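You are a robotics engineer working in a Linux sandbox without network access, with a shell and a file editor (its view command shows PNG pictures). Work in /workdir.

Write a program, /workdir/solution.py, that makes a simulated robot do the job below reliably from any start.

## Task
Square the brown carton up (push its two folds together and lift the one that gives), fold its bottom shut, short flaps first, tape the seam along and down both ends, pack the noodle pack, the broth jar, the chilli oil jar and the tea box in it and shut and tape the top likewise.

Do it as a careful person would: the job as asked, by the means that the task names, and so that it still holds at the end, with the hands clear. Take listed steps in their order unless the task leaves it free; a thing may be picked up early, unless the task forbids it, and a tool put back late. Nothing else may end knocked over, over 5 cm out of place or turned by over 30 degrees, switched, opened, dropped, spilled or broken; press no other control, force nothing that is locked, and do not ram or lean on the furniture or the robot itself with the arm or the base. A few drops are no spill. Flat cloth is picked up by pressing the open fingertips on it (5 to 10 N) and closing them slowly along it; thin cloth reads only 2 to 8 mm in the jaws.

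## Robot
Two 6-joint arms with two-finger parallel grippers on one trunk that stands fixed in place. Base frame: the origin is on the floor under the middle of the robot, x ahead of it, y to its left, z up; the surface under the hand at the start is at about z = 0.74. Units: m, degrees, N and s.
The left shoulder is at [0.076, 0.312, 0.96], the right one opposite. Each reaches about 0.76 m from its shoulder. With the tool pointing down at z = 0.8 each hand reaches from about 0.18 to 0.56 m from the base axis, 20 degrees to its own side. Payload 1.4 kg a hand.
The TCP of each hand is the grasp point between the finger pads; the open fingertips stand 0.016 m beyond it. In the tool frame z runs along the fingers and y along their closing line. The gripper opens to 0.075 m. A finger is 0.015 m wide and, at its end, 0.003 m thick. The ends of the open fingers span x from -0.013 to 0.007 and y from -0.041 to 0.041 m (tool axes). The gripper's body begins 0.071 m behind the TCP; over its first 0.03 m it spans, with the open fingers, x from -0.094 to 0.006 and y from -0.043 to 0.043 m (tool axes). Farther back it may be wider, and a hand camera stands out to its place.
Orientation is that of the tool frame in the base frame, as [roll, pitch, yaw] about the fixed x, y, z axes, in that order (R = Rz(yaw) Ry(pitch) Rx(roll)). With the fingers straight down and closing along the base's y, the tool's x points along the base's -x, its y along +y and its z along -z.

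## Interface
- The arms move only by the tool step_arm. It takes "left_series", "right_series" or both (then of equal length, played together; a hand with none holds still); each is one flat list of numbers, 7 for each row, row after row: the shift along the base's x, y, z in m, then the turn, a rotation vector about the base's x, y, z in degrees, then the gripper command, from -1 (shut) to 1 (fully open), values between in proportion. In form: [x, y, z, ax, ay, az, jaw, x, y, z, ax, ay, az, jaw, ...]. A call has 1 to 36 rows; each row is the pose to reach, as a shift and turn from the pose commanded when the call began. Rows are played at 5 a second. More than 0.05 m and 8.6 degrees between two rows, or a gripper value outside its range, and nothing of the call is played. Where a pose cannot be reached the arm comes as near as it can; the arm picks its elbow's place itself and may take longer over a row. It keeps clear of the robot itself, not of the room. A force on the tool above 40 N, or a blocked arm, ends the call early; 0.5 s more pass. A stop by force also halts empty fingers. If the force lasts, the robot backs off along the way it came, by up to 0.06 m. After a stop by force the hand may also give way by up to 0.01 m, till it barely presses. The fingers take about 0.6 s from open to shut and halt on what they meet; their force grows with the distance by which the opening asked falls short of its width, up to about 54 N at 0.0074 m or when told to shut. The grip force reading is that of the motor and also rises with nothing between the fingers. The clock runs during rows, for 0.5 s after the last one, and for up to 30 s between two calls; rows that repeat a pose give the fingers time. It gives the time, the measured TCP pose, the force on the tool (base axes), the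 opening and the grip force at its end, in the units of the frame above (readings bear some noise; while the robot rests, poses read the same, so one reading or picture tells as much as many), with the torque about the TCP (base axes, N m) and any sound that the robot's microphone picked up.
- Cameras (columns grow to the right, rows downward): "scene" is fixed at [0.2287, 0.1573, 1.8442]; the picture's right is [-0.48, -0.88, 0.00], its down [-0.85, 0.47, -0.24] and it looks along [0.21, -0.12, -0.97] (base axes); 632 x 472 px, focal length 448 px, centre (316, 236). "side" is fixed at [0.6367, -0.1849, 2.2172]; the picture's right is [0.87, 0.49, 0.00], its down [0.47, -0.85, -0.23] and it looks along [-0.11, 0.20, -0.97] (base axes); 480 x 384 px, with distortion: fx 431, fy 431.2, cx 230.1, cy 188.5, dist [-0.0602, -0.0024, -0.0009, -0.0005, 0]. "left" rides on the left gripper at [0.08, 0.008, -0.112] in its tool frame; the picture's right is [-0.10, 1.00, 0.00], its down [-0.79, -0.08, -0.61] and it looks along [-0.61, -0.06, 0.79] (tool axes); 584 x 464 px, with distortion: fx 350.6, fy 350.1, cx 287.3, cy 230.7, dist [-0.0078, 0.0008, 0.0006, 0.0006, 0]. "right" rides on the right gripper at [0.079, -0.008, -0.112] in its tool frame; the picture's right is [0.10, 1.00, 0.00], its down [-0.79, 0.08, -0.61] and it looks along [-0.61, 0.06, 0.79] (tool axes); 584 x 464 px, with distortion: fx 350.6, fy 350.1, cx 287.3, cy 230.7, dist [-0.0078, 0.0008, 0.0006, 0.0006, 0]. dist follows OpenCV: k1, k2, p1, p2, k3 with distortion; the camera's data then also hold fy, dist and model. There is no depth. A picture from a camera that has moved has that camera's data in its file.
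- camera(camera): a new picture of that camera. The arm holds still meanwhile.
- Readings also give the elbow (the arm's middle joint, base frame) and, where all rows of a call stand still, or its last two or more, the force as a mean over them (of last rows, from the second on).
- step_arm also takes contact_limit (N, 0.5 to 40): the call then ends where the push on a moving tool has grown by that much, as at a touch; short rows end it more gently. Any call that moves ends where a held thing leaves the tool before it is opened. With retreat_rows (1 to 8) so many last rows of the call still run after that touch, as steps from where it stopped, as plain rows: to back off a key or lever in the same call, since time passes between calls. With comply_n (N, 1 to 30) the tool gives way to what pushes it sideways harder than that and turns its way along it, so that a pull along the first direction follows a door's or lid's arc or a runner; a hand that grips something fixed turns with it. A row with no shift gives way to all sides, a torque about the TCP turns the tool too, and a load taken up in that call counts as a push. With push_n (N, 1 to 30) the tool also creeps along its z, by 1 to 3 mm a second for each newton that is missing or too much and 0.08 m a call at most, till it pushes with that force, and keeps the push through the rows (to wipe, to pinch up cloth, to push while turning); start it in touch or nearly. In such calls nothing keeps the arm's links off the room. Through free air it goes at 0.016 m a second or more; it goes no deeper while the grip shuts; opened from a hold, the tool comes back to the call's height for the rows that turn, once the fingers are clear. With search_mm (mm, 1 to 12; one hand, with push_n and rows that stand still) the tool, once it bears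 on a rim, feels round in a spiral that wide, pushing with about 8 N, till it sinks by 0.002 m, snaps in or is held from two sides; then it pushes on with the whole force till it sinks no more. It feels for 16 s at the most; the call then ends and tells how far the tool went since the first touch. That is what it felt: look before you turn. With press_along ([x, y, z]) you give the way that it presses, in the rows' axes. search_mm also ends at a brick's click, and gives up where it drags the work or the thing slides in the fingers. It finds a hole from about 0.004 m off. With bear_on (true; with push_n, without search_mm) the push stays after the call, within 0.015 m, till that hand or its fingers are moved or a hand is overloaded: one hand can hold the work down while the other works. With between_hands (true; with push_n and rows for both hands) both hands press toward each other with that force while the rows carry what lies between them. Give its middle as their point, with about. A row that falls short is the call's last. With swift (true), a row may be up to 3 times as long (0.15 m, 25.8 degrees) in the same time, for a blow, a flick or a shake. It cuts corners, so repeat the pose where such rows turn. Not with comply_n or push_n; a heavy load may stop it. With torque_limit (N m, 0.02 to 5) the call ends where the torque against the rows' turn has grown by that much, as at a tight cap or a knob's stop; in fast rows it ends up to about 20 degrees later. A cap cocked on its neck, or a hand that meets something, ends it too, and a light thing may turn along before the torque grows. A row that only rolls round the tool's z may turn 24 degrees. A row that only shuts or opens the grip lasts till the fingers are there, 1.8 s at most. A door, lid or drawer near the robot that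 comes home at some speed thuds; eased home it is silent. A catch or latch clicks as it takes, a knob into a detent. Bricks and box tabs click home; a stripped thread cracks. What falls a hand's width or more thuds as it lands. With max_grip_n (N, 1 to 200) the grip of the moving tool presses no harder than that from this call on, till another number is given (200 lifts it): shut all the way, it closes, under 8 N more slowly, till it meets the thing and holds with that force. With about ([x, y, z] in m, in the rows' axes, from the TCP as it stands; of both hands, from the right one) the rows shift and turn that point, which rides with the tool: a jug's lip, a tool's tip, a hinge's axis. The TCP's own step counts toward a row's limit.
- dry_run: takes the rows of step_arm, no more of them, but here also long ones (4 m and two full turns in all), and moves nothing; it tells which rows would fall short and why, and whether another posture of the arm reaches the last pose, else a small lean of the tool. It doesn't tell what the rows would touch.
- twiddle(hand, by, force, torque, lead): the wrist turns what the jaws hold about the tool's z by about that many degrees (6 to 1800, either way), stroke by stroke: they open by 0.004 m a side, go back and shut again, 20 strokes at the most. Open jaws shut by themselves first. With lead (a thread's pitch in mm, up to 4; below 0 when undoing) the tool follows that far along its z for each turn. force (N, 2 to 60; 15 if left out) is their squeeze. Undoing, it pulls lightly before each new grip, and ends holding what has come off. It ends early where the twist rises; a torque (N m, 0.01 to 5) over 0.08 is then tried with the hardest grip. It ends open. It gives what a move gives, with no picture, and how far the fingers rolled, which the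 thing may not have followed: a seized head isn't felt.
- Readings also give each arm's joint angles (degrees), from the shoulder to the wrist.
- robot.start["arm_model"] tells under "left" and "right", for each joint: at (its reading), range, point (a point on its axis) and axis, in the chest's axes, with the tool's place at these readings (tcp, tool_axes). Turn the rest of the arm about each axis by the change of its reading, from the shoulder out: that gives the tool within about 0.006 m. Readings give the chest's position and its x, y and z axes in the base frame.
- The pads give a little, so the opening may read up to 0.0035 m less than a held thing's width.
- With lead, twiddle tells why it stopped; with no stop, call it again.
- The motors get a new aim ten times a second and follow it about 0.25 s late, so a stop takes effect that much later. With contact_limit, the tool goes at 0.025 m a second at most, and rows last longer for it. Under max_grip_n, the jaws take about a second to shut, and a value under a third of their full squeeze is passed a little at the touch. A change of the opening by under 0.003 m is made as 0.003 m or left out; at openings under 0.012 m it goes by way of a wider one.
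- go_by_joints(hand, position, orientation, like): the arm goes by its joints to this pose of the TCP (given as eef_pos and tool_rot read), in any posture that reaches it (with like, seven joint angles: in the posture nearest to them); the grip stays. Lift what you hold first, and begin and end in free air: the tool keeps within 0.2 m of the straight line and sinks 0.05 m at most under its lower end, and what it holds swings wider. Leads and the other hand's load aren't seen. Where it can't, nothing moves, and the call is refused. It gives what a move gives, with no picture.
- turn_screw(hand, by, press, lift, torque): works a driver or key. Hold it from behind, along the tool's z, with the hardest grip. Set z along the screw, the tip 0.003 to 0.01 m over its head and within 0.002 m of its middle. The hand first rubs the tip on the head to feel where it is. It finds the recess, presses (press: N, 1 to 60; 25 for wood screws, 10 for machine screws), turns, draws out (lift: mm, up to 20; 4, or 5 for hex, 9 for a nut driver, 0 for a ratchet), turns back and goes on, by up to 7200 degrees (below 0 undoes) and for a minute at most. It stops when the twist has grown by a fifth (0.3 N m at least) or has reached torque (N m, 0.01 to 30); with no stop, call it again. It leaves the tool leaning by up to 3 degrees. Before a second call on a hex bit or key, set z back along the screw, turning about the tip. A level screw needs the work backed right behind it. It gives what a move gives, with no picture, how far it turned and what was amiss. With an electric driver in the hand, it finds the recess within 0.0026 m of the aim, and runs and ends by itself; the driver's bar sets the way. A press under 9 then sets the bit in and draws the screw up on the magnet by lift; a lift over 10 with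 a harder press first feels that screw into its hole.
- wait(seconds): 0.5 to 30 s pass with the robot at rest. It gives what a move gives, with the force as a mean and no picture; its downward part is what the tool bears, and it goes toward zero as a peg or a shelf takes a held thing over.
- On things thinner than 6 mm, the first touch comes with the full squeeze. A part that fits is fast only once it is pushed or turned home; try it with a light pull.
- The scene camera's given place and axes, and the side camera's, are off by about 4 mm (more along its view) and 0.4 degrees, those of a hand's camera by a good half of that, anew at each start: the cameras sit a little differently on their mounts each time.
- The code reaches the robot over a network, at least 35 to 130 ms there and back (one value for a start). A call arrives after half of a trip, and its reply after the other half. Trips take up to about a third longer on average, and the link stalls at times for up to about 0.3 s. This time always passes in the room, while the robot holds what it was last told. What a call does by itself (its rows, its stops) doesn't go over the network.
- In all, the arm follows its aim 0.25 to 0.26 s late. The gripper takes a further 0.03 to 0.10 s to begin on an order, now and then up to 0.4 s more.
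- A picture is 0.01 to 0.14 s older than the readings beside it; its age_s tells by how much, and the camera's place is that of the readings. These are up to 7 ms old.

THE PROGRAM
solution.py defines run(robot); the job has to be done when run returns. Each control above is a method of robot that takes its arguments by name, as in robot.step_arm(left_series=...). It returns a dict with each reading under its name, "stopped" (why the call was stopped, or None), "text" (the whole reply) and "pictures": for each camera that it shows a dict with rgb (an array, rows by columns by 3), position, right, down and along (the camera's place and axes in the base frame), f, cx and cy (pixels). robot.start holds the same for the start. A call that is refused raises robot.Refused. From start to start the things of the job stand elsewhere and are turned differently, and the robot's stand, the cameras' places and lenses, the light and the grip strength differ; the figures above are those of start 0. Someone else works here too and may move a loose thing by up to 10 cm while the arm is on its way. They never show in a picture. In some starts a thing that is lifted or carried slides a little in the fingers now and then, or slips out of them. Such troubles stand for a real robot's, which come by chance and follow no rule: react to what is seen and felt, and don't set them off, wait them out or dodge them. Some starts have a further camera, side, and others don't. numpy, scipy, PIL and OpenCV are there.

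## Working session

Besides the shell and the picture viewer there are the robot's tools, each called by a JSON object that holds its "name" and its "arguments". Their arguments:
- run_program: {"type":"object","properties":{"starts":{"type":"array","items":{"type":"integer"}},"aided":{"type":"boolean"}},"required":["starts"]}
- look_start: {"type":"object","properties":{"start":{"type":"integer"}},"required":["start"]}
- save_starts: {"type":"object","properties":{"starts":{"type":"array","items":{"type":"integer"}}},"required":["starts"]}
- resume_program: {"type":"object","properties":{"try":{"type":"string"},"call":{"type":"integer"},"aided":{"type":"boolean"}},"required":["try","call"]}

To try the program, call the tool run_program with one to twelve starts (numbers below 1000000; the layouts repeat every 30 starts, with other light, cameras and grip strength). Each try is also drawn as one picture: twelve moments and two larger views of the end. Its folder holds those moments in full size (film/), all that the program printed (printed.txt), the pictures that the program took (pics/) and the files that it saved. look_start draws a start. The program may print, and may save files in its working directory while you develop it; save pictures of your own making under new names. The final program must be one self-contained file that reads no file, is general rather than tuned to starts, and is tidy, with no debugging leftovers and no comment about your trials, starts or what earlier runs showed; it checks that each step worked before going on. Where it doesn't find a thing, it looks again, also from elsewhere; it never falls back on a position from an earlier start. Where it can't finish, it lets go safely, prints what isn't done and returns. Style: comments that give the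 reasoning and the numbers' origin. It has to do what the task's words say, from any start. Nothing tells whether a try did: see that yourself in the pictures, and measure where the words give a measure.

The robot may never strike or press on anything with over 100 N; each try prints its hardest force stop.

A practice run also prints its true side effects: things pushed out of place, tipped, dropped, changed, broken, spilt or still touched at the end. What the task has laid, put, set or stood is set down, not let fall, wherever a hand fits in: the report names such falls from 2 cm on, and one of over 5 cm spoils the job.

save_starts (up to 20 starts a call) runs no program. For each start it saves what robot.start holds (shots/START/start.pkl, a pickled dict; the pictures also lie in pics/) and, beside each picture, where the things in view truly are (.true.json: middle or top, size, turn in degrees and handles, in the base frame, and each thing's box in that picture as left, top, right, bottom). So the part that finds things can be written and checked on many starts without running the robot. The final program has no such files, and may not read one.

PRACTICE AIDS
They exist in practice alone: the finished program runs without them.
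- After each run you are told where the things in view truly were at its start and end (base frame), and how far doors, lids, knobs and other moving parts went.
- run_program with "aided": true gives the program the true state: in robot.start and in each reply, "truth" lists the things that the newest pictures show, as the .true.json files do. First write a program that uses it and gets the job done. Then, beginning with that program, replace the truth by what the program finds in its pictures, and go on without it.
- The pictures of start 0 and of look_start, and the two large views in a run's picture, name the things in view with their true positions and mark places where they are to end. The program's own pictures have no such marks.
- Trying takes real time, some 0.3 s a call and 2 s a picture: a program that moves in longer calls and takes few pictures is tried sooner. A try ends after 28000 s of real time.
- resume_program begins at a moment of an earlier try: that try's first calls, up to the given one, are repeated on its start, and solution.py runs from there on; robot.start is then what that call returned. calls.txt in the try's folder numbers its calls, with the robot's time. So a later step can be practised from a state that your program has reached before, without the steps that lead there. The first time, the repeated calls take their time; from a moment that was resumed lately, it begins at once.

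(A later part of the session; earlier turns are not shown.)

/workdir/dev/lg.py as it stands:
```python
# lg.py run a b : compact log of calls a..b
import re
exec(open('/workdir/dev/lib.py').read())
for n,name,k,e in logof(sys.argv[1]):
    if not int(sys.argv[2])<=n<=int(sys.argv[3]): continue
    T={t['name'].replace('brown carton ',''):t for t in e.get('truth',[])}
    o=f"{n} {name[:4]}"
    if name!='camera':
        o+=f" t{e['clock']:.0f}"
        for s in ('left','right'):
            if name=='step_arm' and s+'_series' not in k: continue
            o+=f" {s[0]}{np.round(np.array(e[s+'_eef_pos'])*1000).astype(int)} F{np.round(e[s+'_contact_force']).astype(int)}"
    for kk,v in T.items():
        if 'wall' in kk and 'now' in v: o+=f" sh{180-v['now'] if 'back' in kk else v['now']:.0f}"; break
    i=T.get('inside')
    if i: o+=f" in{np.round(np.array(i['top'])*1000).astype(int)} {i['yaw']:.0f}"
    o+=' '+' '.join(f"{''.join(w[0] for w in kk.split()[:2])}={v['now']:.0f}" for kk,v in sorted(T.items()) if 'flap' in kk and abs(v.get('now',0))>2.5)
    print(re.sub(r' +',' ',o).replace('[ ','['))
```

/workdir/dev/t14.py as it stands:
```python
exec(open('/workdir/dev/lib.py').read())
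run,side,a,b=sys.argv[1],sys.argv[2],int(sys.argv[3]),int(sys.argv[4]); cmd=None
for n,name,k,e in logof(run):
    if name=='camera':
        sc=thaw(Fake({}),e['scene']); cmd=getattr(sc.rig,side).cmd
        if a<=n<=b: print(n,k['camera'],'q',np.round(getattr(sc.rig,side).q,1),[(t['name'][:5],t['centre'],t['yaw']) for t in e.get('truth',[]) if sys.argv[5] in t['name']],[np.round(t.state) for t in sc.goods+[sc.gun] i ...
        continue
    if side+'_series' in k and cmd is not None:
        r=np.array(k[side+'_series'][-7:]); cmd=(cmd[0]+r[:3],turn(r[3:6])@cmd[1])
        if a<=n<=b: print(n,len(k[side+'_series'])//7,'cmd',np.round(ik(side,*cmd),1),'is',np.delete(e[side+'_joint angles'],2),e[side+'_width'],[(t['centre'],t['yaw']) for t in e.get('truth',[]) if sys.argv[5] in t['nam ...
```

```bash
cd /workdir; sed -n '/== stood/,$p' runs/081_start14/notes.txt | cut -c1-170 | head -20; python3 dev/lg.py 081_start14 146 166 | cut -c1-150; echo; python3 dev/lg.py 081_start20 484 491 | cut -c1-100; python3 dev/t14.py 081_start20 left 484 491 tea
```

```text
== stood call 147 t=330 cpu=24
(157) bottom up [352, 3, -96, 98, 1, -1, -2, 2, 0, 0, 0, 0] shear 98 in [0.347, -0.011, 0.896] -95.0  sup 0.75 n210 d[0.6 0.6 0.1 0.4]
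(165) bottom up [351, 1, -87, 82, 1, -1, -2, 2, 0, 0, 0, 0] shear 80 in [0.346, 0.009, 0.896] -86.0  sup 0.75 n234 d[0.7 0.5 0.2 0.4]
[ 0.8 -2.8 -1.3] [ 1.4 -1.7  3.8] [-0.2  1.1 -0.5] [-4.7  5.5  3. ]  66 in [0.339, 0.027, 0.896] -63.0 lb=6 rb=6
[0.2 0.2 0.9] [-2.1 -1.8 -4.4] [0.1 0.4 0.5] [-3.2 -0.4 -3.8]  52 in [0.326, 0.037, 0.896] -45.0 lb=3 rb=4
[ 1.  -1.1  0.2] [-3.8  2.7 -1.3] [-0.3  1.5 -0.7] [ 4.3 -2.   2.9]  42 in [0.313, 0.046, 0.896] -36.0 bb=-4
[ 0.9 -1.1 -0.6] [ 1.7 -1.8  2.4] [-0.6  1.5 -2.9] [5.  3.4 7.7]  35 in [0.291, 0.049, 0.896] -26.0 bb=-4
[ 1.6 -2.4 -4.7] [ 2.8 -4.1 10.4] [-0.4  2.9 -7.9] [ 7.6  1.8 14.8]  30 in [0.29, 0.053, 0.896] -25.0 bb=-4
[ 0.4 -0.7 -2.1] [ 3.5  1.1 -5.8] [-0.5 -1.   2.6] [-15.5  -6.6 -32.6]  30 in [0.291, 0.051, 0.896] -21.0 bb=-4 rb=3
[ 0.5 -1.4 -4.4] [ 3.2 -0.5  4.5] [0.6 0.2 2.1] [-7.8 -3.7 -1. ]  22 bb=-4 rb=3
[ 0.5 -0.6 -5. ] [ 0.7 -1.5  1.4] [ 1.2  0.8 -2.5] [ 2.8  6.5 13. ]  15 bb=-3
[ 0.6 -0.4 -6.8] [ 2.3 -3.2  4.4] [ 1.6  0.8 -6.2] [ 4.2  5.2 10.8]  12 in [0.279, 0.056, 0.896] -7.0 bb=-3
[  1.   -0.3 -10.1] [ 3.2 -6.1  8.1] [ 1.8  0.  -8.7] [4.2 6.9 8.5]  8 bb=-3 bt=-3 ft=-3
[  1.8   0.  -15.4] [ 3.5 -9.3  9.9] [  2.4  -0.7 -13.1] [ 4.3  8.7 10.7]  7 bt=-4 ft=-3
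[  2.2  -0.3 -16.6] [ 3.7 -9.7 10.1] [  2.8  -0.8 -15.8] [ 4.4  9.3 10.6]  7 bt=-5 ft=-3
[  2.3  -0.6 -16.5] [ 3.9 -9.9 10. ] [  2.6  -0.7 -15.6] [ 4.4  9.5 10.3]  7 bt=-5 ft=-4
[  2.5  -0.8 -16.5] [ 4.1 -9.9 10.2] [  2.5  -0.8 -15.6] [ 4.4  9.6 10.3]  6 bb=-3 bt=-5 ft=-4
[  2.5  -0.9 -16.4] [ 4.2 -9.9 10. ] [  2.4  -0.8 -15.6] [ 4.5  9.7 10.2]  6 bb=-3 bt=-5 ft=-4
[  2.5  -0.9 -16.3] [  4.2 -10.1  10. ] [  2.3  -0.9 -15.5] [ 4.5  9.8 10.1]  6 bb=-3 bt=-5 ft=-4 rb=3
[  2.6  -1.  -16.2] [  4.2 -10.2   9.9] [  2.3  -0.9 -15.6] [ 4.5  9.4 10.2]  6 bb=-3 bt=-5 ft=-4 rb=3
146 came sh83 in[347 13 896] -91 
147 came sh83 in[347 13 896] -91 
148 step t338 l[277 156 880] F[0 1 3] r[417 -145 875] F[-1 1 3] sh83 in[347 13 896] -91 
149 step t340 l[280 156 884] F[0 0 -2] sh83 in[347 13 896] -91 
150 step t341 l[280 155 883] F[-3 2 -1] sh83 in[347 13 896] -91 
151 step t342 r[416 -145 873] F[-9 1 0] sh83 in[347 13 896] -91 
152 step t345 l[304 124 884] F[-5 4 0] r[395 -112 874] F[2 -3 -2] sh90 in[350 5 896] -96 
153 step t347 l[301 114 890] F[6 1 0] r[393 -117 878] F[-8 -1 -1] sh97 in[347 -9 896] -96 
154 step t348 l[299 112 889] F[5 1 0] r[397 -118 878] F[-6 -1 0] sh98 in[347 -11 896] -95 
155 step t350 l[276 137 909] F[3 -3 1] r[420 -143 894] F[-8 0 0] sh98 in[347 -11 896] -95 
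156 came sh98 in[347 -11 896] -95 
157 came sh98 in[347 -11 896] -95 
158 step t360 l[426 210 907] F[-8 0 -1] r[268 -144 870] F[4 -1 0] sh98 in[347 -11 896] -95 
159 step t362 l[439 143 877] F[-6 0 0] r[267 -144 870] F[4 -1 0] sh98 in[347 -11 896] -95 
160 step t365 l[408 111 875] F[4 2 -1] r[299 -112 873] F[-3 -5 -1] sh86 in[350 6 896] -92 
161 step t367 l[394 114 875] F[7 0 0] r[308 -119 874] F[-6 -1 -2] sh81 in[347 10 896] -86 
162 step t368 l[398 112 875] F[8 1 0] r[306 -119 873] F[-4 0 -1] sh80 in[347 10 896] -86 
163 step t370 l[423 139 891] F[-8 0 -1] r[280 -143 891] F[4 4 0] sh80 in[346 9 896] -86 
164 came sh80 in[346 9 896] -86 
165 came sh80 in[346 9 896] -86 
166 step t375 l[315 160 961] F[6 3 0] r[384 -158 950] F[-7 2 -1] sh80 in[346 9 896] -86 

484 step t961 l[594 336 822] F[-3 0 1] sh91 in[344 1 748] -89 fb=90 lb=92
485 step t962 l[591 335 820] F[6 2 -1] sh91 in[344 1 748] -89 fb=90 lb=92
486 came sh91 in[344 1 748] -89 fb=90 lb=92
487 step t964 l[602 321 778] F[1 1 2] sh91 in[344 1 748] -89 fb=90 lb=92
488 step t968 l[603 320 777] F[-1 1 2] sh91 in[344 1 748] -89 fb=90 lb=92
489 step t970 l[605 321 807] F[10 3 -2] sh91 in[344 1 748] -89 fb=90 lb=92
490 step t973 l[298 291 807] F[-2 -2 -2] sh91 in[344 1 748] -89 fb=90 lb=92 rb=92
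491 step t974 l[325 298 810] F[-5 -1 1] sh91 in[344 1 748] -89 fb=90 lb=92
484 3 cmd [-12.8  71.1  34.8  76.6  73.8 104.3] is [-13.1  70.2  34.5  76.2  74.4 104.7] 0.075 [([0.598, 0.322, 0.77], -61.0)] 
485 3 cmd [-12.8  68.6  36.2  75.2  73.8 104.3] is [-13.1  69.   37.4  74.8  74.4 104.7] 0.075 [([0.598, 0.322, 0.77], -61.0)] 
486 left q [-13.1  69.5  35.5  75.8  74.5 104.8] [('tea b', [0.598, 0.322, 0.77], -61.0)] [array([612., 324.,  30.])]
487 5 cmd [-11.   76.3  35.3  70.   74.  105.8] is [-11.3  75.   35.   70.4  74.4 105.2] 0.075 [([0.598, 0.322, 0.77], -61.0)] 
488 7 cmd [-11.   76.3  35.3  70.   74.  105.8] is [-11.3  75.6  34.   70.9  74.4 105.3] 0.0471 [([0.597, 0.321, 0.77], -61.0)] 
489 4 cmd [-11.1  73.1  29.   77.1  73.8 105.7] is [-11.3  75.8  26.9  77.6  74.3 105.3] 0.0471 [([0.603, 0.322, 0.807], -61.0)] 
490 11 cmd [-19.2  19.4 128.5  41.5  74.7  67.5] is [-18.6  20.4 130.6  40.5  74.4  68.3] 0.0471 [([0.241, 0.272, 0.78], -89.0)] stopped in row 11 (left hand): the arm was blocked
491 2 cmd [-18.4  23.3 122.3  44.1  74.6  70. ] is [-18.2  23.7 124.3  42.5  74.4  70.1] 0.0471 [([0.316, 0.297, 0.794], -88.0)] 
```

```bash
cd /workdir && sed -n '/== shorts/,/== longs/p' runs/081_start28/notes.txt | cut -c1-170 | head -60
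```

```text
== shorts call 164 t=346 cpu=23
(166) bottom up [353, 3, -96, 90, 0, 91, -1, 92, 0, 0, 0, 0] shear 91 in [0.353, -0.002, 0.896] -96.0 lb=98 rb=99 sup 0.93 n286 d[0.9 0.3 0.4 0. ]
  (176) STOP stopped in row 6 (left hand): the held thing left the tool; the commanded pose is now the measured one
(179) bottom up [485, -42, -37, 90, 0, 91, -1, 92, 0, 0, 0, 0] shear 87 in [0.484, -0.037, 0.896] -36.0 lb=98 rb=99 sup 0.83 n235 d[1.  0.4 0.2 0. ]
(189) bottom up [483, -44, -31, 90, 0, 91, -1, 92, 0, 0, 0, 0] shear 87 in [0.482, -0.041, 0.896] -30.0 lb=98 rb=99 sup 0.80 n230 d[1.  0.4 0.2 0. ]
[-2.8 -3.1  0.5] [-2.9 -2.4 -6. ] [1.6 3.5 0.1] [ 0.9 -0.7 -3.2]  87 in [0.481, -0.044, 0.897] -29.0 fb=13 lb=98 rb=99
[-3.2 -4.4  1.3] [ 3.   8.3 -6.1] [ 2.6  4.9 -1.1] [-2.9 -3.8 -2.3]  87 in [0.487, -0.034, 0.902] -29.0 fb=14 lb=98 rb=99
[-4.  -6.2  2.2] [ 2.7  7.5 -5.8] [ 3.8  7.  -1.8] [-3.2 -4.4 -3.7]  87 in [0.487, -0.034, 0.902] -30.0 fb=15 lb=98 rb=99
[-4.8 -7.4  3.4] [ 0.4  3.3 -5. ] [ 3.7  7.5 -1.4] [ 0.  -1.4 -4.4]  87 in [0.486, -0.037, 0.9] -30.0 fb=28 lb=98 rb=99
[-5.  -7.1  4.3] [-0.8  0.8 -4.3] [ 3.2  6.8 -1.3] [-3.2 -2.6 -7.8]  87 in [0.484, -0.038, 0.896] -30.0 fb=44 lb=98 rb=99
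[-5.  -6.9  5. ] [-1.3  0.6 -3.7] [ 3.7  7.6 -2.9] [-4.  -4.  -2.8]  87 in [0.484, -0.038, 0.896] -30.0 fb=52 lb=98 rb=99
18:4/4 20:6/6 23:8/8 36:9/8 55:10/8 62:10/9
[-2.4 -4.5 -1.1] [-0.7  0.7  0. ] [ 1.7  2.6 -1.1] [-11.2  -4.5 -18. ]  87 in [0.482, -0.042, 0.897] -30.0 bb=10 fb=28 lb=98 rb=99
[-3.  -5.3 -1.5] [ 2.1  1.4 -0.5] [2.4 3.2 0.7] [-11.1  -4.9 -16.3]  87 in [0.482, -0.043, 0.896] -31.0 bb=11 fb=28 lb=98 rb=99
[-3.8 -5.9 -1.6] [ 1.9  0.5 -0.8] [2.9 3.5 2.8] [ -8.5  -4.2 -13.9]  87 in [0.482, -0.044, 0.896] -31.0 bb=13 fb=31 lb=98 rb=99
[-4.5 -6.  -1.9] [-0.6 -1.6 -1.8] [5.5 7.  1.3] [-0.3 -3.7  1. ]  87 in [0.48, -0.05, 0.896] -29.0 bb=14 fb=35 lb=98 rb=99
[-3.2 -4.7 -2.8] [-10.3  -5.4  -3.6] [ 4.7  7.1 -0.8] [15.4  3.9 20.8]  87 in [0.472, -0.07, 0.896] -22.0 bb=10 fb=52 lb=98 rb=99
[ 0.8 -0.9 -2. ] [-34.9 -17.2 -15.1] [ 3.1  4.5 -2.7] [15.3 13.6 29.2]  87 in [0.452, -0.112, 0.896] -11.0 fb=25 lb=98 rb=98
4:5/3 5:6/4 10:7/5 23:8/9 54:6/9 87:2/6
[-0.1  0.1  0.7] [ 0.5  2.9 -5.3]  87 in [0.439, -0.103, 0.898] -10.0 fb=25 lb=98 rb=98
[ 0.3  0.3 -0.2] [0.5 1.9 4.1]  87 in [0.439, -0.103, 0.898] -10.0 fb=25 lb=98 rb=98
[ 0.6  0.7 -0.6] [-1.  -1.3 -0.2]  87 in [0.439, -0.103, 0.898] -10.0 fb=25 lb=98 rb=98
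[-0.   0.3 -0.3] [ 2.8  0.  -0.7]  87 in [0.439, -0.104, 0.897] -10.0 fb=24 lb=98 rb=98
50:1 61:0 75:1 90:0
(218) bottom up [483, -44, -31, 90, 0, 91, -1, 92, 0, 0, 0, 0] shear 87 in [0.438, -0.105, 0.896] -10.0 fb=23 lb=98 rb=98
(221) bottom up [437, -105, -12, 90, 50, 95, 55, 98, 0, 0, 0, 0] shear 88 in [0.433, -0.104, 0.896] -12.0 fb=21 lb=98 rb=98 sup 0.82 n245 d[1.1 1.1 0.3 0. ]
== longs call 221 t=440 cpu=27
```

```bash
cd /workdir && ls && wc -l src/*.py && cat mk && cat exp/all.py && cat src/dev.py
```

```text
__pycache__
build.sh
dev
exp
mk
old
pics
runs
shots
solution.py
src
start0
   195 src/a_geom.py
   292 src/b_motion.py
   211 src/c_shapes.py
   394 src/d_vision.py
   121 src/dev.py
   135 src/e_plan.py
   301 src/f_scene.py
   276 src/g_handle.py
   280 src/h_carton.py
   230 src/i_fold.py
   138 src/j_tape.py
    86 src/k_pack.py
    32 src/l_job.py
    11 src/z_run.py
  2702 total
#!/usr/bin/env python3
# mk experiment.py [run_prefix checkpoint]  -> solution.py (library + dev helpers + experiment); all starts of that run are embedded
import sys,glob,pickle
parts=sorted(glob.glob('/workdir/src/[a-y]_*.py'))+['/workdir/src/dev.py']+['/workdir/exp/'+f for f in sys.argv[1].split(',')]
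s=''.join(open(f).read() for f in parts); R=[]
for run,ck in zip(sys.argv[2::2],sys.argv[3::2]):
    if ck[0]=='@':
        e=[e for k,name,a,e in pickle.load(open(glob.glob(f'/workdir/runs/{run}*/log.pkl')[0],'rb')) if k==int(ck[1:])][0]
        R.append(pickle.dumps((int(ck[1:]),e['scene'],None)).hex())
    for f in sorted(glob.glob(f'/workdir/runs/{run}*/ck_{ck}.pkl')):
        b=open(f,'rb').read(); R.append(b.hex()); print('resume',f.split('/')[-2],pickle.loads(b)[0])
if R: s+=f'\nRESUME={R!r}\n'
compile(s,'solution.py','exec'); open('/workdir/solution.py','w').write(s)

CK=['survey','clear','square','stood','shorts','longs','taped','upright','packed','tshorts','tlongs','ttaped','back']
def main(sc, extra):
    first=FIRST if 'FIRST' in globals() else extra or 0
    if not sc.gun.taken and getattr(sc.gun,'home',None): sc.gun.taken=[sc.gun.home]
    if not sc.gun.taken and first>6: sc.gun.taken=[sc.gun.pose()]
    o=[]
    try:
        for k in range(first, min(len(STEPS), globals().get('LAST',99)+1)):
            STEP[0]=k; STEPS[k][1](sc); STEP[0]=k+1; checkpoint(CK[k]); o.append(f'{CK[k]}:{sc.rig.robot.n}')
            if k<2: note(errors())
    finally: print(' '.join(o), f't={sc.rig.robot.clock:.0f} cpu={time.process_time():.0f}')
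    let_go(sc)

# ---- development only
import pickle, sys, os, time, io
np.set_printoptions(precision=3, suppress=True, linewidth=200)
QUIET=['out of reach','leant']
class Spy:
    """Logs every call; counts calls so that checkpoints can be resumed."""
    def __init__(s, robot, n0=0):
        s._r = robot; s.start = robot.start; s.Refused = robot.Refused; s.n = n0; s.log = []; s.truth = robot.start.get('truth', []); s.clock = 0; s.rd=robot.start; s.known={}
    def __getattr__(s, name):
        f = getattr(s._r, name)
        def call(**k):
            r = f(**k); s.n += 1; s.truth = r.get('truth', []); s.clock = r.get('clock', s.clock)
            if r['stopped']: (note if 'held thing left' in r['stopped'] else print)(f'  ({s.n}) STOP', r['stopped'][:110])
            if 'thud' in r['text']: print(f'  ({s.n}) thud')
            for line in r['text'].split('\n'):
                if any(w in line for w in QUIET): print(f'  ({s.n})', line.replace('approached as far as the arm can','')[:170])
            e = {a: b for a, b in r.items() if a not in ('pictures',)}
            if name == 'camera':
                p = r['pictures'][k['camera']]
                cv2.imwrite(f"c{s.n:04d}_{k['camera']}.jpg", p['rgb'][:, :, ::-1], [1, 97, cv2.IMWRITE_JPEG_SAMPLING_FACTOR, 0x111111])
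                e['cam'] = {a: b for a, b in p.items() if a != 'rgb'}; e['scene']=freeze(SCENE[0])
            s.known.update({t['name']:t for t in s.truth})
            s.log.append((s.n, name, k, e))
            return r
        return call
    def dump(s):
        pickle.dump(s.log, open('log.pkl', 'wb'))
SCENE=[None]; STEP=[0]
def freeze(sc):
    T=[sc.carton,sc.gun]+sc.goods
    return pickle.dumps(dict(hands={h.side:{k:(v if k!='held' else v and v.name) for k,v in h.__dict__.items() if k!='rig'} for h in sc.hands},
        cams={n:{k:v for k,v in c.__dict__.items() if k!='hand'} for n,c in sc.cameras.items()},
        things={t.name:{k:v for k,v in t.__dict__.items() if k not in('shape','colours','dots','size','weight','period','spread')} for t in T}, known=[t.name for t in sc.known],
        reading={k:v for k,v in sc.rig.reading.items() if k not in('pictures','truth','text','arm_model')}, extra={k:v for k,v in sc.__dict__.items() if k in getattr(sc,'KEEP',())}))
def thaw(spy,b):
    d=pickle.loads(b); spy.start={**d['reading'],**spy.start,'pictures':{}}; sc=Scene(spy); T={t.name:t for t in [sc.carton,sc.gun]+sc.goods}
    for h in sc.hands: h.__dict__.update(d['hands'][h.side]); h.held=T.get(h.held)
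    for n,c in d['cams'].items():
        k=Camera.__new__(Camera); k.__dict__.update(c); k.hand=getattr(sc.rig,n,None); sc.cameras[n]=k
        if k.hand: k.error=k.hand.error
    sc.fixed=[c for c in sc.cameras.values() if not c.hand]
    for n,t in d['things'].items(): T[n].__dict__.update(t)
    sc.known=[T[n] for n in d['known']]; sc.__dict__.update(d['extra']); return sc
def checkpoint(name, extra=None):
    sc=SCENE[0]; pickle.dump((sc.rig.robot.n, freeze(sc), STEP[0]), open(f'ck_{name}.pkl', 'wb'))
    note(f'== {name} call {sc.rig.robot.n} t={sc.rig.robot.clock:.0f} cpu={time.process_time():.0f}')
def begin(robot):
    ck=None
    if 'RESUME' in globals():
        key=lambda r:np.r_[r['left_eef_pos'],r['right_eef_pos']]; C=[pickle.loads(bytes.fromhex(x)) for x in RESUME]
        ck=min(C,key=lambda c:norm(key(pickle.loads(c[1])['reading'])-key(robot.start))) if 'left_eef_pos' in robot.start else C[0]
    spy = Spy(robot, ck[0] if ck else 0)
    SCENE[0]=thaw(spy,ck[1]) if ck else Scene(spy)
    return SCENE[0], (ck[2] if ck else None)
def truth(cam=None):
    r=SCENE[0].rig.robot
    if cam: r.camera(camera=cam)
    return {t['name'].replace('brown carton ', ''): t for t in r.truth}
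def nshow(*a): show(*a,print=note)
def show(tag, *hands, print=print):
    sc=SCENE[0]; o = f'({sc.rig.robot.n}) {tag}'
    for h in hands or sc.hands:
        o += f" |{h.side[0]} {np.round(h.at, 3)} e{np.round((h.at - h.aim) * 1000).astype(int)} F{np.round(h.force, 1)}"
        if h.width > 0.001 and h.jaw < opening(h.width) - 0.03: o += f' w{h.width}'
    print(o)
def flaps():
    t=truth(); return ' '.join(f"{''.join(w[0] for w in k.split())}={v['now']:.0f}" for k,v in sorted(t.items()) if 'now' in v and abs(v['now'])>2.5)
def errors(*things):
    sc=SCENE[0]; K=sc.rig.robot.known; o=''
    for t in things or sc.known:
        tr=K.get({'tape gun':'red tape gun','carton':'brown carton inside'}.get(t.name,t.name))
        if not tr: o+=f' {t.name[:3]} ?'; continue
        c=np.array(tr.get('centre',tr.get('top')))
        if t is sc.carton and t.posture=='lying': u=Rz(tr['yaw'])@X; c=c+.039*cross(Z,u)+.07*cosd(t.state[SHEAR])*u
        o+=f" {t.name[:3]} {np.round(t.state[:2]-1000*c[:2]).astype(int)}"+(f"{wrap(t.yaw-tr['yaw'],t.period):.0f}" if t.period else '')
    return o
SLACK=[]
_j=Hand.joints
def _joints(self,p,R):
    SLACK.append((round(slack(self.solve(p-R@self.point,R))),self.side[0],self.rig.robot.n)); return _j(self,p,R)
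Hand.joints=_joints
def slacks(lim=3):
    o={}
    for s,h,n in SLACK:
        if s<lim: o[(n,h)]=min(s,o.get((n,h),99))
    if o: print('slack',' '.join(f'{n}{h}:{s}' for (n,h),s in o.items()))
def run(robot):
    sc, extra = begin(robot)
    try: main(sc, extra)
    except Exception as e:
        import traceback; print(f'({sc.rig.robot.n})',repr(e)[:200],' '.join(f'{f.name}:{f.lineno}' for f in traceback.extract_tb(e.__traceback__)[2:]))
    finally: sc.rig.robot.dump(); slacks()
def cstate():
    sc=SCENE[0]; c=sc.carton; r=sc.rig.robot; t={k.replace('brown carton ',''):v for k,v in r.known.items()}; n=truth()
    o=f'({r.n}) {c.posture} {np.round(c.state).astype(int).tolist()}'
    for k,v in n.items():
        if 'wall' in k and 'now' in v: o+=f" shear {180-v['now'] if 'back' in k else v['now']:.0f}"; break
    i=n.get('inside')
    if i: o+=f" in {i['top']} {i['yaw']}"
    return o+' '+' '.join(f"{''.join(w[0] for w in k.split()[:2])}={v['now']:.0f}" for k,v in sorted(n.items()) if 'flap' in k and abs(v['now'])>2.5)
_w=globals().get('watch')
def watch(sc,**k):
    f=_w(sc,**k); note(cstate(),f'sup {f.support:.2f} n{f.count} d{np.round(f.doubt[:4],1)}'); return f
def note(*a):
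    print(*a,file=open('notes.txt','a'))

def gunerr():
    sc=SCENE[0]; t=truth().get('red tape gun'); g=sc.gun
    if t is None or g.grip is None: return 'gun -'
    p,G=compose(sc.right.tcp,g.grip); a,n=seam(sc.carton); e=np.array(t['centre'])-p; hd=np.array(t['handles'][0])-np.array(t['centre'])
    m=G@vec(-.0934,-.0182,0)
    return f"gun e(s,l,z) {np.round(1000*vec(e@a,e@n,e[2])).astype(int)} handle {np.round(1000*vec((hd-m)@a,(hd-m)@n,(hd-m)[2])).astype(int)} tilt {t['tilt']}"
def itemerr(h):
    t=truth().get(h.held.name)
    return '-' if t is None else f"e{np.round(1000*(vec(*t['centre'])-compose(h.tcp,h.held.grip)[0]))} tilt {t['tilt']}"
def packed():
    sc=SCENE[0]; t=truth('scene'); K=sc.rig.robot.known; i=K['brown carton inside']; a=Rz(wrap(i['yaw']-90,180)+90)@X; n=cross(a,Z); o=f"{i['top']} {i['yaw']}"
    for g in sc.goods:
        if g not in sc.known and g.name in t: d=vec(*t[g.name]['centre'])-i['top']; o+=f" | {g.name[:3]} {d@a*1e3:.0f},{d@n*1e3:.0f},{d[2]*1e3:.0f} tilt {t[g.name]['tilt']}"+(f" yaw {wrap(t[g.name]['yaw']-i['yaw'],g.period):.0f}" if g.period else '')
    return o
```

```bash
cd /workdir && cat src/h_carton.py
```

```text
# ---------------------------------------------------------------- setting the carton up

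# Where the arms have the most slack: to square the carton, to fold and pack it, and to tape it.
FLAT_AT, FOLD_AT, TAPE_AT = vec(0.42, 0, TABLE), vec(0.35, 0, TABLE), vec(0.48, -0.04, TABLE)
TAPE_YAW = 150                      # the seam then points just inside the left shoulder


def leaning(out, angle, camera=None):
    """Tool axes with the fingers pointing down and the hand leaning toward a level direction."""
    return tool(-cosd(angle) * Z - sind(angle) * out, out if camera is None else camera)


def from_above(hand, p):
    """Tool axes as nearly upright as the reach to a point on the table allows."""
    back = level(mount(hand.side) - p)
    return leaning(unit(back), np.interp(norm(back), (0.4, 0.6), (5, 27)), -X)


def back_off(scene, shifts):
    """Hands that press on something ease off where they are, then move by given shifts."""
    scene.rig.go({h: [To(h.at, push=0 * Z, time=0.6), To(h.at + shift, speed=0.1)] for h, shift in shifts.items()})


def watch(scene, **free):
    """See where the carton is; its walls' angle and its flaps' may be left open by some degrees."""
    spread = scene.carton.spread.copy()
    spread[SHEAR], spread[BOTTOM:TOP], spread[TOP:] = (free.get(k, 0) for k in ('shear', 'bottom', 'top'))
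    hands = [h for h in scene.hands if not h.held]
    try:
        return scene.locate(scene.carton, spread, hands)
    except Lost:
        scene.rest(*hands)
        scene.find([scene.carton], [scene.shoot(c) for c in scene.fixed], hands)
        return scene.locate(scene.carton, spread, hands)


def drag(scene):
    """Slide the flat carton under two fingertips to the middle, its bottom flaps toward the robot."""
    carton, (left, right) = scene.carton, scene.hands
    spots = block(np.linspace(-0.15, 0.15, 11), np.linspace(-0.09, 0.09, 7), (0,))
    for _ in range(10):
        watch(scene)
        shift, twist = level(FLAT_AT - carton.centre), wrap(-90 - carton.yaw)
        if norm(shift) < 0.028 and abs(twist) < 8:
            return
        # Only the middle has been cleared for swinging it round.
        twist = np.clip(twist, *vec(-1, 1) * (65 if norm(shift) < 0.04 else 10))
        tracks = np.array([level(carton.centre + k * shift, TABLE + 0.008) + spots @ Rz(carton.yaw + k * twist).T
                           for k in np.linspace(0, 1, 5)])
        # The tips grip card only when steep, so they go where they stay near their shoulders,
        # over the table, and far enough apart for the hands.
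        far = [np.linalg.norm(tracks[..., :2] - mount(h.side)[:2], axis=2).max(0).clip(0.45)
               + (0.28 - tracks[..., 0].min(0)).clip(0) * 9 for h in scene.hands]
        apart = (tracks[:, :, None, 1] - tracks[:, None, :, 1]).min(0)
        cost = np.maximum(far[0][:, None], far[1]) + 5 * (0.17 - apart).clip(0) - 0.2 * apart
        ways = {h: tracks[:, k] for h, k in zip(scene.hands, np.unravel_index(cost.argmin(), cost.shape))}
        left.point = right.point = TIP
        scene.reach({h: (w[0] + 0.035 * Z, from_above(h, w[0])) for h, w in ways.items()}, jaw=-1)
        scene.rig.go({h: [To(w[0], speed=0.06), To(push=-7 * Z)] for h, w in ways.items()}, rest=0)
        # Pressed with 7 N, it takes 2.5 N to slide.
        time = max(0.3, *(norm(w[1] - w[0]) / 0.07 for w in ways.values()))
        scene.rig.go({h: [To(b, from_above(h, b), push=-7 * Z + 2.5 * (b - a) / (norm(b - a) + 0.001), time=time)
                          for a, b in zip(w, w[1:])] for h, w in ways.items()})
        scene.rig.insist()
        back_off(scene, {h: 0.07 * Z + 0.04 * h.sign * Y for h in scene.hands})
        carton.put(carton.centre + shift, carton.yaw + twist)
    raise Stuck('the flat carton cannot be brought to the middle')


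def open_out(scene, height):
    """Push the flat carton's folds together and lift the right one; False if it did not give.

    The right tip meets its fold at a height over the table, on the upper of the two layers.
    The creases spring back by about 47 degrees, so the walls go on to 135.
    """
    carton, rig, (left, right) = scene.carton, scene.rig, scene.hands
    u, v = Rz(carton.yaw)[:, :2].T
    middle, out = level(carton.centre), {left: -u, right: u}
    folds = {h: middle + (LONG + SHORT) / 2 * out[h] for h in out}
    left.point = right.point = TIP
    scene.reach({h: (level(folds[h] + 0.025 * out[h], TABLE + 0.035),
                     tool(-sind(50) * out[h] + 0.1 * v - cosd(50) * Z, -v)) for h in out}, jaw=-1)
    rig.go({h: [To(level(h.aim, TABLE - 0.002), push=-2 * Z, speed=0.04)] for h in out}, rest=0.4)
    if max(abs(h.at[2] - TABLE) for h in out) > 0.018:
        back_off(scene, {h: 0.06 * Z for h in out})
        return False                # a tip has come down on something
    z, lift = {left: left.at[2] + 0.002, right: right.at[2] + height}, dict.fromkeys(out, 0)
    rig.go({h: [To(level(folds[h] + 0.012 * out[h], z[h]), push=0 * Z)] for h in out})
    rig.settle(left, right, within=0.001)
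    # Only a light touch leaves the tips free to be brought to their heights.
    for force in (2, 2, 2, 4, 9):
        rig.go({h: [To(level(folds[h], z[h]), push=lift[h] * Z - force * out[h], time=0.8)] for h in out}, rest=0.4)
        folds = {h: h.at for h in out}
        lift = {h: lift[h] + np.clip(250 * (z[h] - h.at[2]), -1, 1) for h in out}
        note('tips', force, *[f'{1000*(h.at[2]-z[h]):.1f}' for h in out])
    corner, hinge = left.at, right.at - SHORT * u

    def arc(angle):
        return hinge + (SHORT - 0.005) * (cosd(angle) * u + sind(angle) * Z) + 0.005 * cosd(min(angle, 90)) * u
    # Nearly flat, the push has next to no lever, so it starts hard and eases as the walls rise.
    steps = ((0, 21), (3, 21), (7, 20), (14, 17), (22, 12), (30, 9))
    done = rig.go({left: [To(corner, push=force * u + (lift[left] - angle / 15) * Z, time=1.2) for angle, force in steps],
                   right: [To(arc(angle), push=lift[right] * Z - force * u, time=1.2) for angle, force in steps]}, rest=0.4)
    # The fold goes round the lower hinge. Were the carton lifted flat, it would be 10 mm farther out.
    radius = norm(cross(right.at - hinge - (left.at - corner) @ u * u, v))
    note('radius', 1000*radius, 1000*(right.at-hinge), 1000*(left.at-corner), cstate())
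    if not done or not -0.012 < radius - SHORT < 0.005:
        rig.go({left: [To(left.at, push=0 * Z, time=1.5)], right: [To(right.at, push=-u, time=1), To(arc(5) + 0.01 * u, push=0 * Z, speed=0.06)]})
        back_off(scene, {h: 0.06 * Z + 0.04 * out[h] for h in out})
        return False
    rig.go({left: [To(push=4 * u - 2 * Z, time=1.2), To(push=2 * u - 2 * Z)],
            right: [To(arc(42), push=-4 * u, time=1.2)]
            + [To(arc(a), push=-2 * (sind(a) * u - cosd(a) * Z), speed=0.07) for a in range(55, 136, 10)]})
    rig.wait(12)                    # the creases creep for about 10 s
    right.go(*[To(arc(a), push=0 * Z, speed=0.05) for a in range(125, 64, -10)])
    back_off(scene, {h: 0.06 * out[h] + 0.04 * Z for h in out})
    carton.state[SHEAR] = 88
    carton.put(hinge - LONG / 2 * u, carton.yaw)
    return True


def square_up(scene):
    carton = scene.carton
    for height in (0.007, 0.008, 0.006, 0.009, 0.007, 0.005):
        drag(scene)
        if open_out(scene, height):
            watch(scene, shear=15)
            if carton.state[SHEAR] > 70:
                return
            break
        scene.rest()
        scene.review()
        clear_away(scene)
    raise Stuck('the carton does not open out')


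def stand_up(scene):
    """Pinch the upper bottom flap and swing the tube onto its top end."""
    carton, (left, right) = scene.carton, scene.hands

    def pinch(frame, pitch):
        # The fingers slant in from the right, which keeps the wrist clear of its ends.
        return frame @ tool(cosd(35) * (Ry(-pitch) @ -Z) + sind(35) * Y, -Y)
    frame = Rz(carton.yaw + 90)
    top = carton.centre + frame @ vec(0, -SHORT / 2 * cosd(carton.state[SHEAR]), HALF[0])
    p, R = top + frame @ vec(-HINGE[0] - 0.05, -0.02, 0.015), pinch(frame, 65)
    right.point = TCP
    scene.travel({left: resting(left), right: right.joints(p - 0.06 * R[:, 2], R)}, jaw=1)
    right.go(To(p, speed=0.06))
    scene.rig.settle(right)
    right.go(To(jaw=-1, time=1), rest=0.6, max_grip_n=20)
    end = FOLD_AT + vec(HALF[0], -0.02, 0.208)
    # It rolls over its far edge, and goes sideways only once it hangs: a drag would shear it.
    aside = p[1] + 0.005 - end[1]
    right.go(*[To(end + vec(x, y, z), pinch(np.eye(3), pitch), speed=0.08, spin=25) for pitch, x, y, z in (
        (45, -0.035, aside, 0.012), (20, -0.015, aside, 0.04), (0, 0, aside, 0.03), (-3, 0, 0, 0.02))],
        To(end - 0.003 * Z, push=-2 * Z, speed=0.03), rest=0.4)
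    right.go(To(right.at, push=0 * Z), To(jaw=opening(0.04), time=0.8), To(right.at - 0.06 * right.R[:, 2], speed=0.08))
    carton.posture = 'bottom up'
    carton.put(FOLD_AT, -90)
    watch(scene, shear=15, bottom=4)


# ---------------------------------------------------------------- the standing carton


def seam(carton):
    """The level directions along the seam, to the left, and across it, away from the robot."""
    along = Rz(wrap(carton.yaw - 90, 180) + 90) @ X
    return along, cross(along, Z)


def cage(scene, place, yaw, diagonal=None):
    """Take two opposite corners between the open fingers and slide the carton to a place.

    Yaw is the seam's heading there. The left hand takes the far corner if the diagonal is 1 and
    the near one if it is -1; by default, that which keeps the hands most nearly side by side.
    """
    carton, rig = scene.carton, scene.rig
    start, first = level(carton.centre), heading(seam(carton)[0])
    diagonal = diagonal or (1 if first + yaw > 180 else -1)
    # The tips go 20 mm under the walls' top, and the hands lean enough to clear standing flaps.
    z, width = carton.centre[2] + HINGE[1] - 0.02, 0.055

    def hold(hand, k, gap=0.0, skew=0.0):
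        now = first + k * (yaw - first)
        frame = Rz(now) @ np.diag([hand.sign, -hand.sign * diagonal, 1])
        # The wrists have slack only when they lean to their own sides, however the corner faces.
        slant = np.clip(diagonal * (now - 90 - 8 * hand.sign), 21, 65)
        corner = frame @ vec(HALF[1] + skew, HALF[0], 0)
        p = corner + frame @ vec(gap - width / 2 * sind(slant), gap - width / 2 * cosd(slant), 0)
        return (level(start + k * (place - start) + p, z), leaning(frame @ Rz(slant) @ X, 49),
                -2.5 * unit(corner))
    # Where the walls are not yet square, the corners stand out along the seam.
    skew = SHORT / 2 * abs(cosd(carton.state[SHEAR]))
    for hand in scene.hands:
        hand.point = TIP - 0.013 * X        # the fingertips' upper edge, which leads
    scene.reach({h: hold(h, 0, 0.02, skew)[:2] for h in scene.hands}, jaw=opening(width))
    rig.go({h: [To(hold(h, 0, 0, skew)[0], speed=0.05), To(*hold(h, 0), time=1)] for h in scene.hands}, rest=0.4)
    time = max(0.2, norm(level(place - start)) / 0.07 / 4, abs(yaw - first) / 20 / 4)
    rig.go({h: [To(*hold(h, k), time=time) for k in (0.25, 0.5, 0.75, 1)] for h in scene.hands}, rest=0.4)
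    rig.insist()
    back_off(scene, {h: hold(h, 1, 0.025)[0] - hold(h, 1)[0] + 0.015 * Z for h in scene.hands})
    carton.put(place, carton.yaw + yaw - first)


def bring(scene, place, yaw):
    """Slide the standing carton until it is seen at a place, with its seam at a heading."""
    carton = scene.carton
    for tolerance in (1, 1, 1.3, 1.6):
        watch(scene)
        twist = yaw - heading(seam(carton)[0])
        if norm(level(carton.centre - place)) < 0.02 * tolerance and abs(twist) < 4.5 * tolerance:
            return
        cage(scene, place, yaw + np.clip(twist / 2, -2, 2))        # it trails the hands by 0 to 4 degrees
    raise Stuck('the carton cannot be brought into place')


def quarter_turn(scene):
    """Clasp the carton by its end walls, lift it, roll the wrists and set it on its next face.

    The tips have friction only within 15 degrees of square to the wall. So flat, the hands clear
    the table for a quarter of a turn.
    """
    carton, rig = scene.carton, scene.rig
    along, across = seam(carton)
    lying = carton.posture == 'lying'
    # Near its centre of weight, and just high enough for the hands' bodies.
    offset = 0.014 * across + 0.016 * Z if lying else -0.02 * Z
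    start = carton.centre + offset
    end = level(FOLD_AT, TABLE + (HINGE[0] if lying else HALF[0])) + turn(-90 * along) @ offset

    def clasp(hand, share, z, roll, gap=0.0):
        out = hand.sign * unit(along + share * (Y - along))
        return (level(start + share * (end - start), z) + (HALF[1] + 0.002 + gap) * out,
                leaning(out, np.interp(z, (start[2], 0.86), (78, 81)), Ry(roll) @ -X), -7.5 * out)
    scene.left.point = scene.right.point = TIP
    scene.reach({h: clasp(h, 0, start[2], 90, 0.03)[:2] for h in scene.hands}, jaw=-1)
    rig.go({h: [To(clasp(h, 0, start[2], 90)[0], speed=0.04), To(*clasp(h, 0, start[2], 90))] for h in scene.hands}, rest=0.4)
    # Its corners sweep 0.12 m round the tips.
    way = ((0.1, 0.875, 88), (0.5, 0.885, 45), (1, 0.86, 0), (1, end[2] - 0.003, -3))
    rig.go({h: [To(*clasp(h, *stop), speed=0.05, spin=30) for stop in way] for h in scene.hands}, rest=0.4)
    back_off(scene, {h: 0.04 * h.sign * Y + 0.01 * Z for h in scene.hands})
    carton.posture = 'upright' if lying else 'lying'
    carton.put(FOLD_AT, -90)


def upper_face(scene):
    """Colours at 12 places along the carton's upper face: near side, either side of the middle, far side."""
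    carton, (along, across) = scene.carton, seam(scene.carton)
    middle = level(carton.centre, np.vstack(carton.parts())[:, 2].max() + 0.001)
    return scene.sight(middle + np.linspace(-0.095, 0.095, 12)[:, None, None] * along
                       + vec(-0.052, -0.008, 0.008, 0.052)[:, None] * across, 0.9)[0]


def taped_share(face):
    """How much of a face's middle line is taped. Tape is more orange than card or, in its gloss, paler."""
    contrast = face[:, 1:3, None] - face[:, None, ::3]
    contrast[..., 2] = contrast[..., 2].clip(0)
    return np.mean(np.linalg.norm(contrast, axis=3).min(2).max(1) > 0.055)


def turn_over(scene):
    """Turn the taped carton onto its bottom. Its outline is alike either way up, but its inside is shaded."""
    carton = scene.carton
    scene.review()
    clear_away(scene)
    bring(scene, FOLD_AT, 90)
    light = np.median(upper_face(scene)[:, ::3, 2])
    for _ in range(6):
        quarter_turn(scene)
        watch(scene)
        face = upper_face(scene)
        shaded = np.median(face[..., 2]) < light - 0.15        # by about 0.3
        carton.posture = 'upright' if shaded else 'bottom up' if taped_share(face) > 0.5 else 'lying'
        note('face', carton.posture, light, np.median(face[..., 2]), taped_share(face))
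        if shaded:
            return
        watch(scene) if carton.posture == 'lying' else bring(scene, FOLD_AT, 90)
    raise Stuck('the carton cannot be turned over')
```

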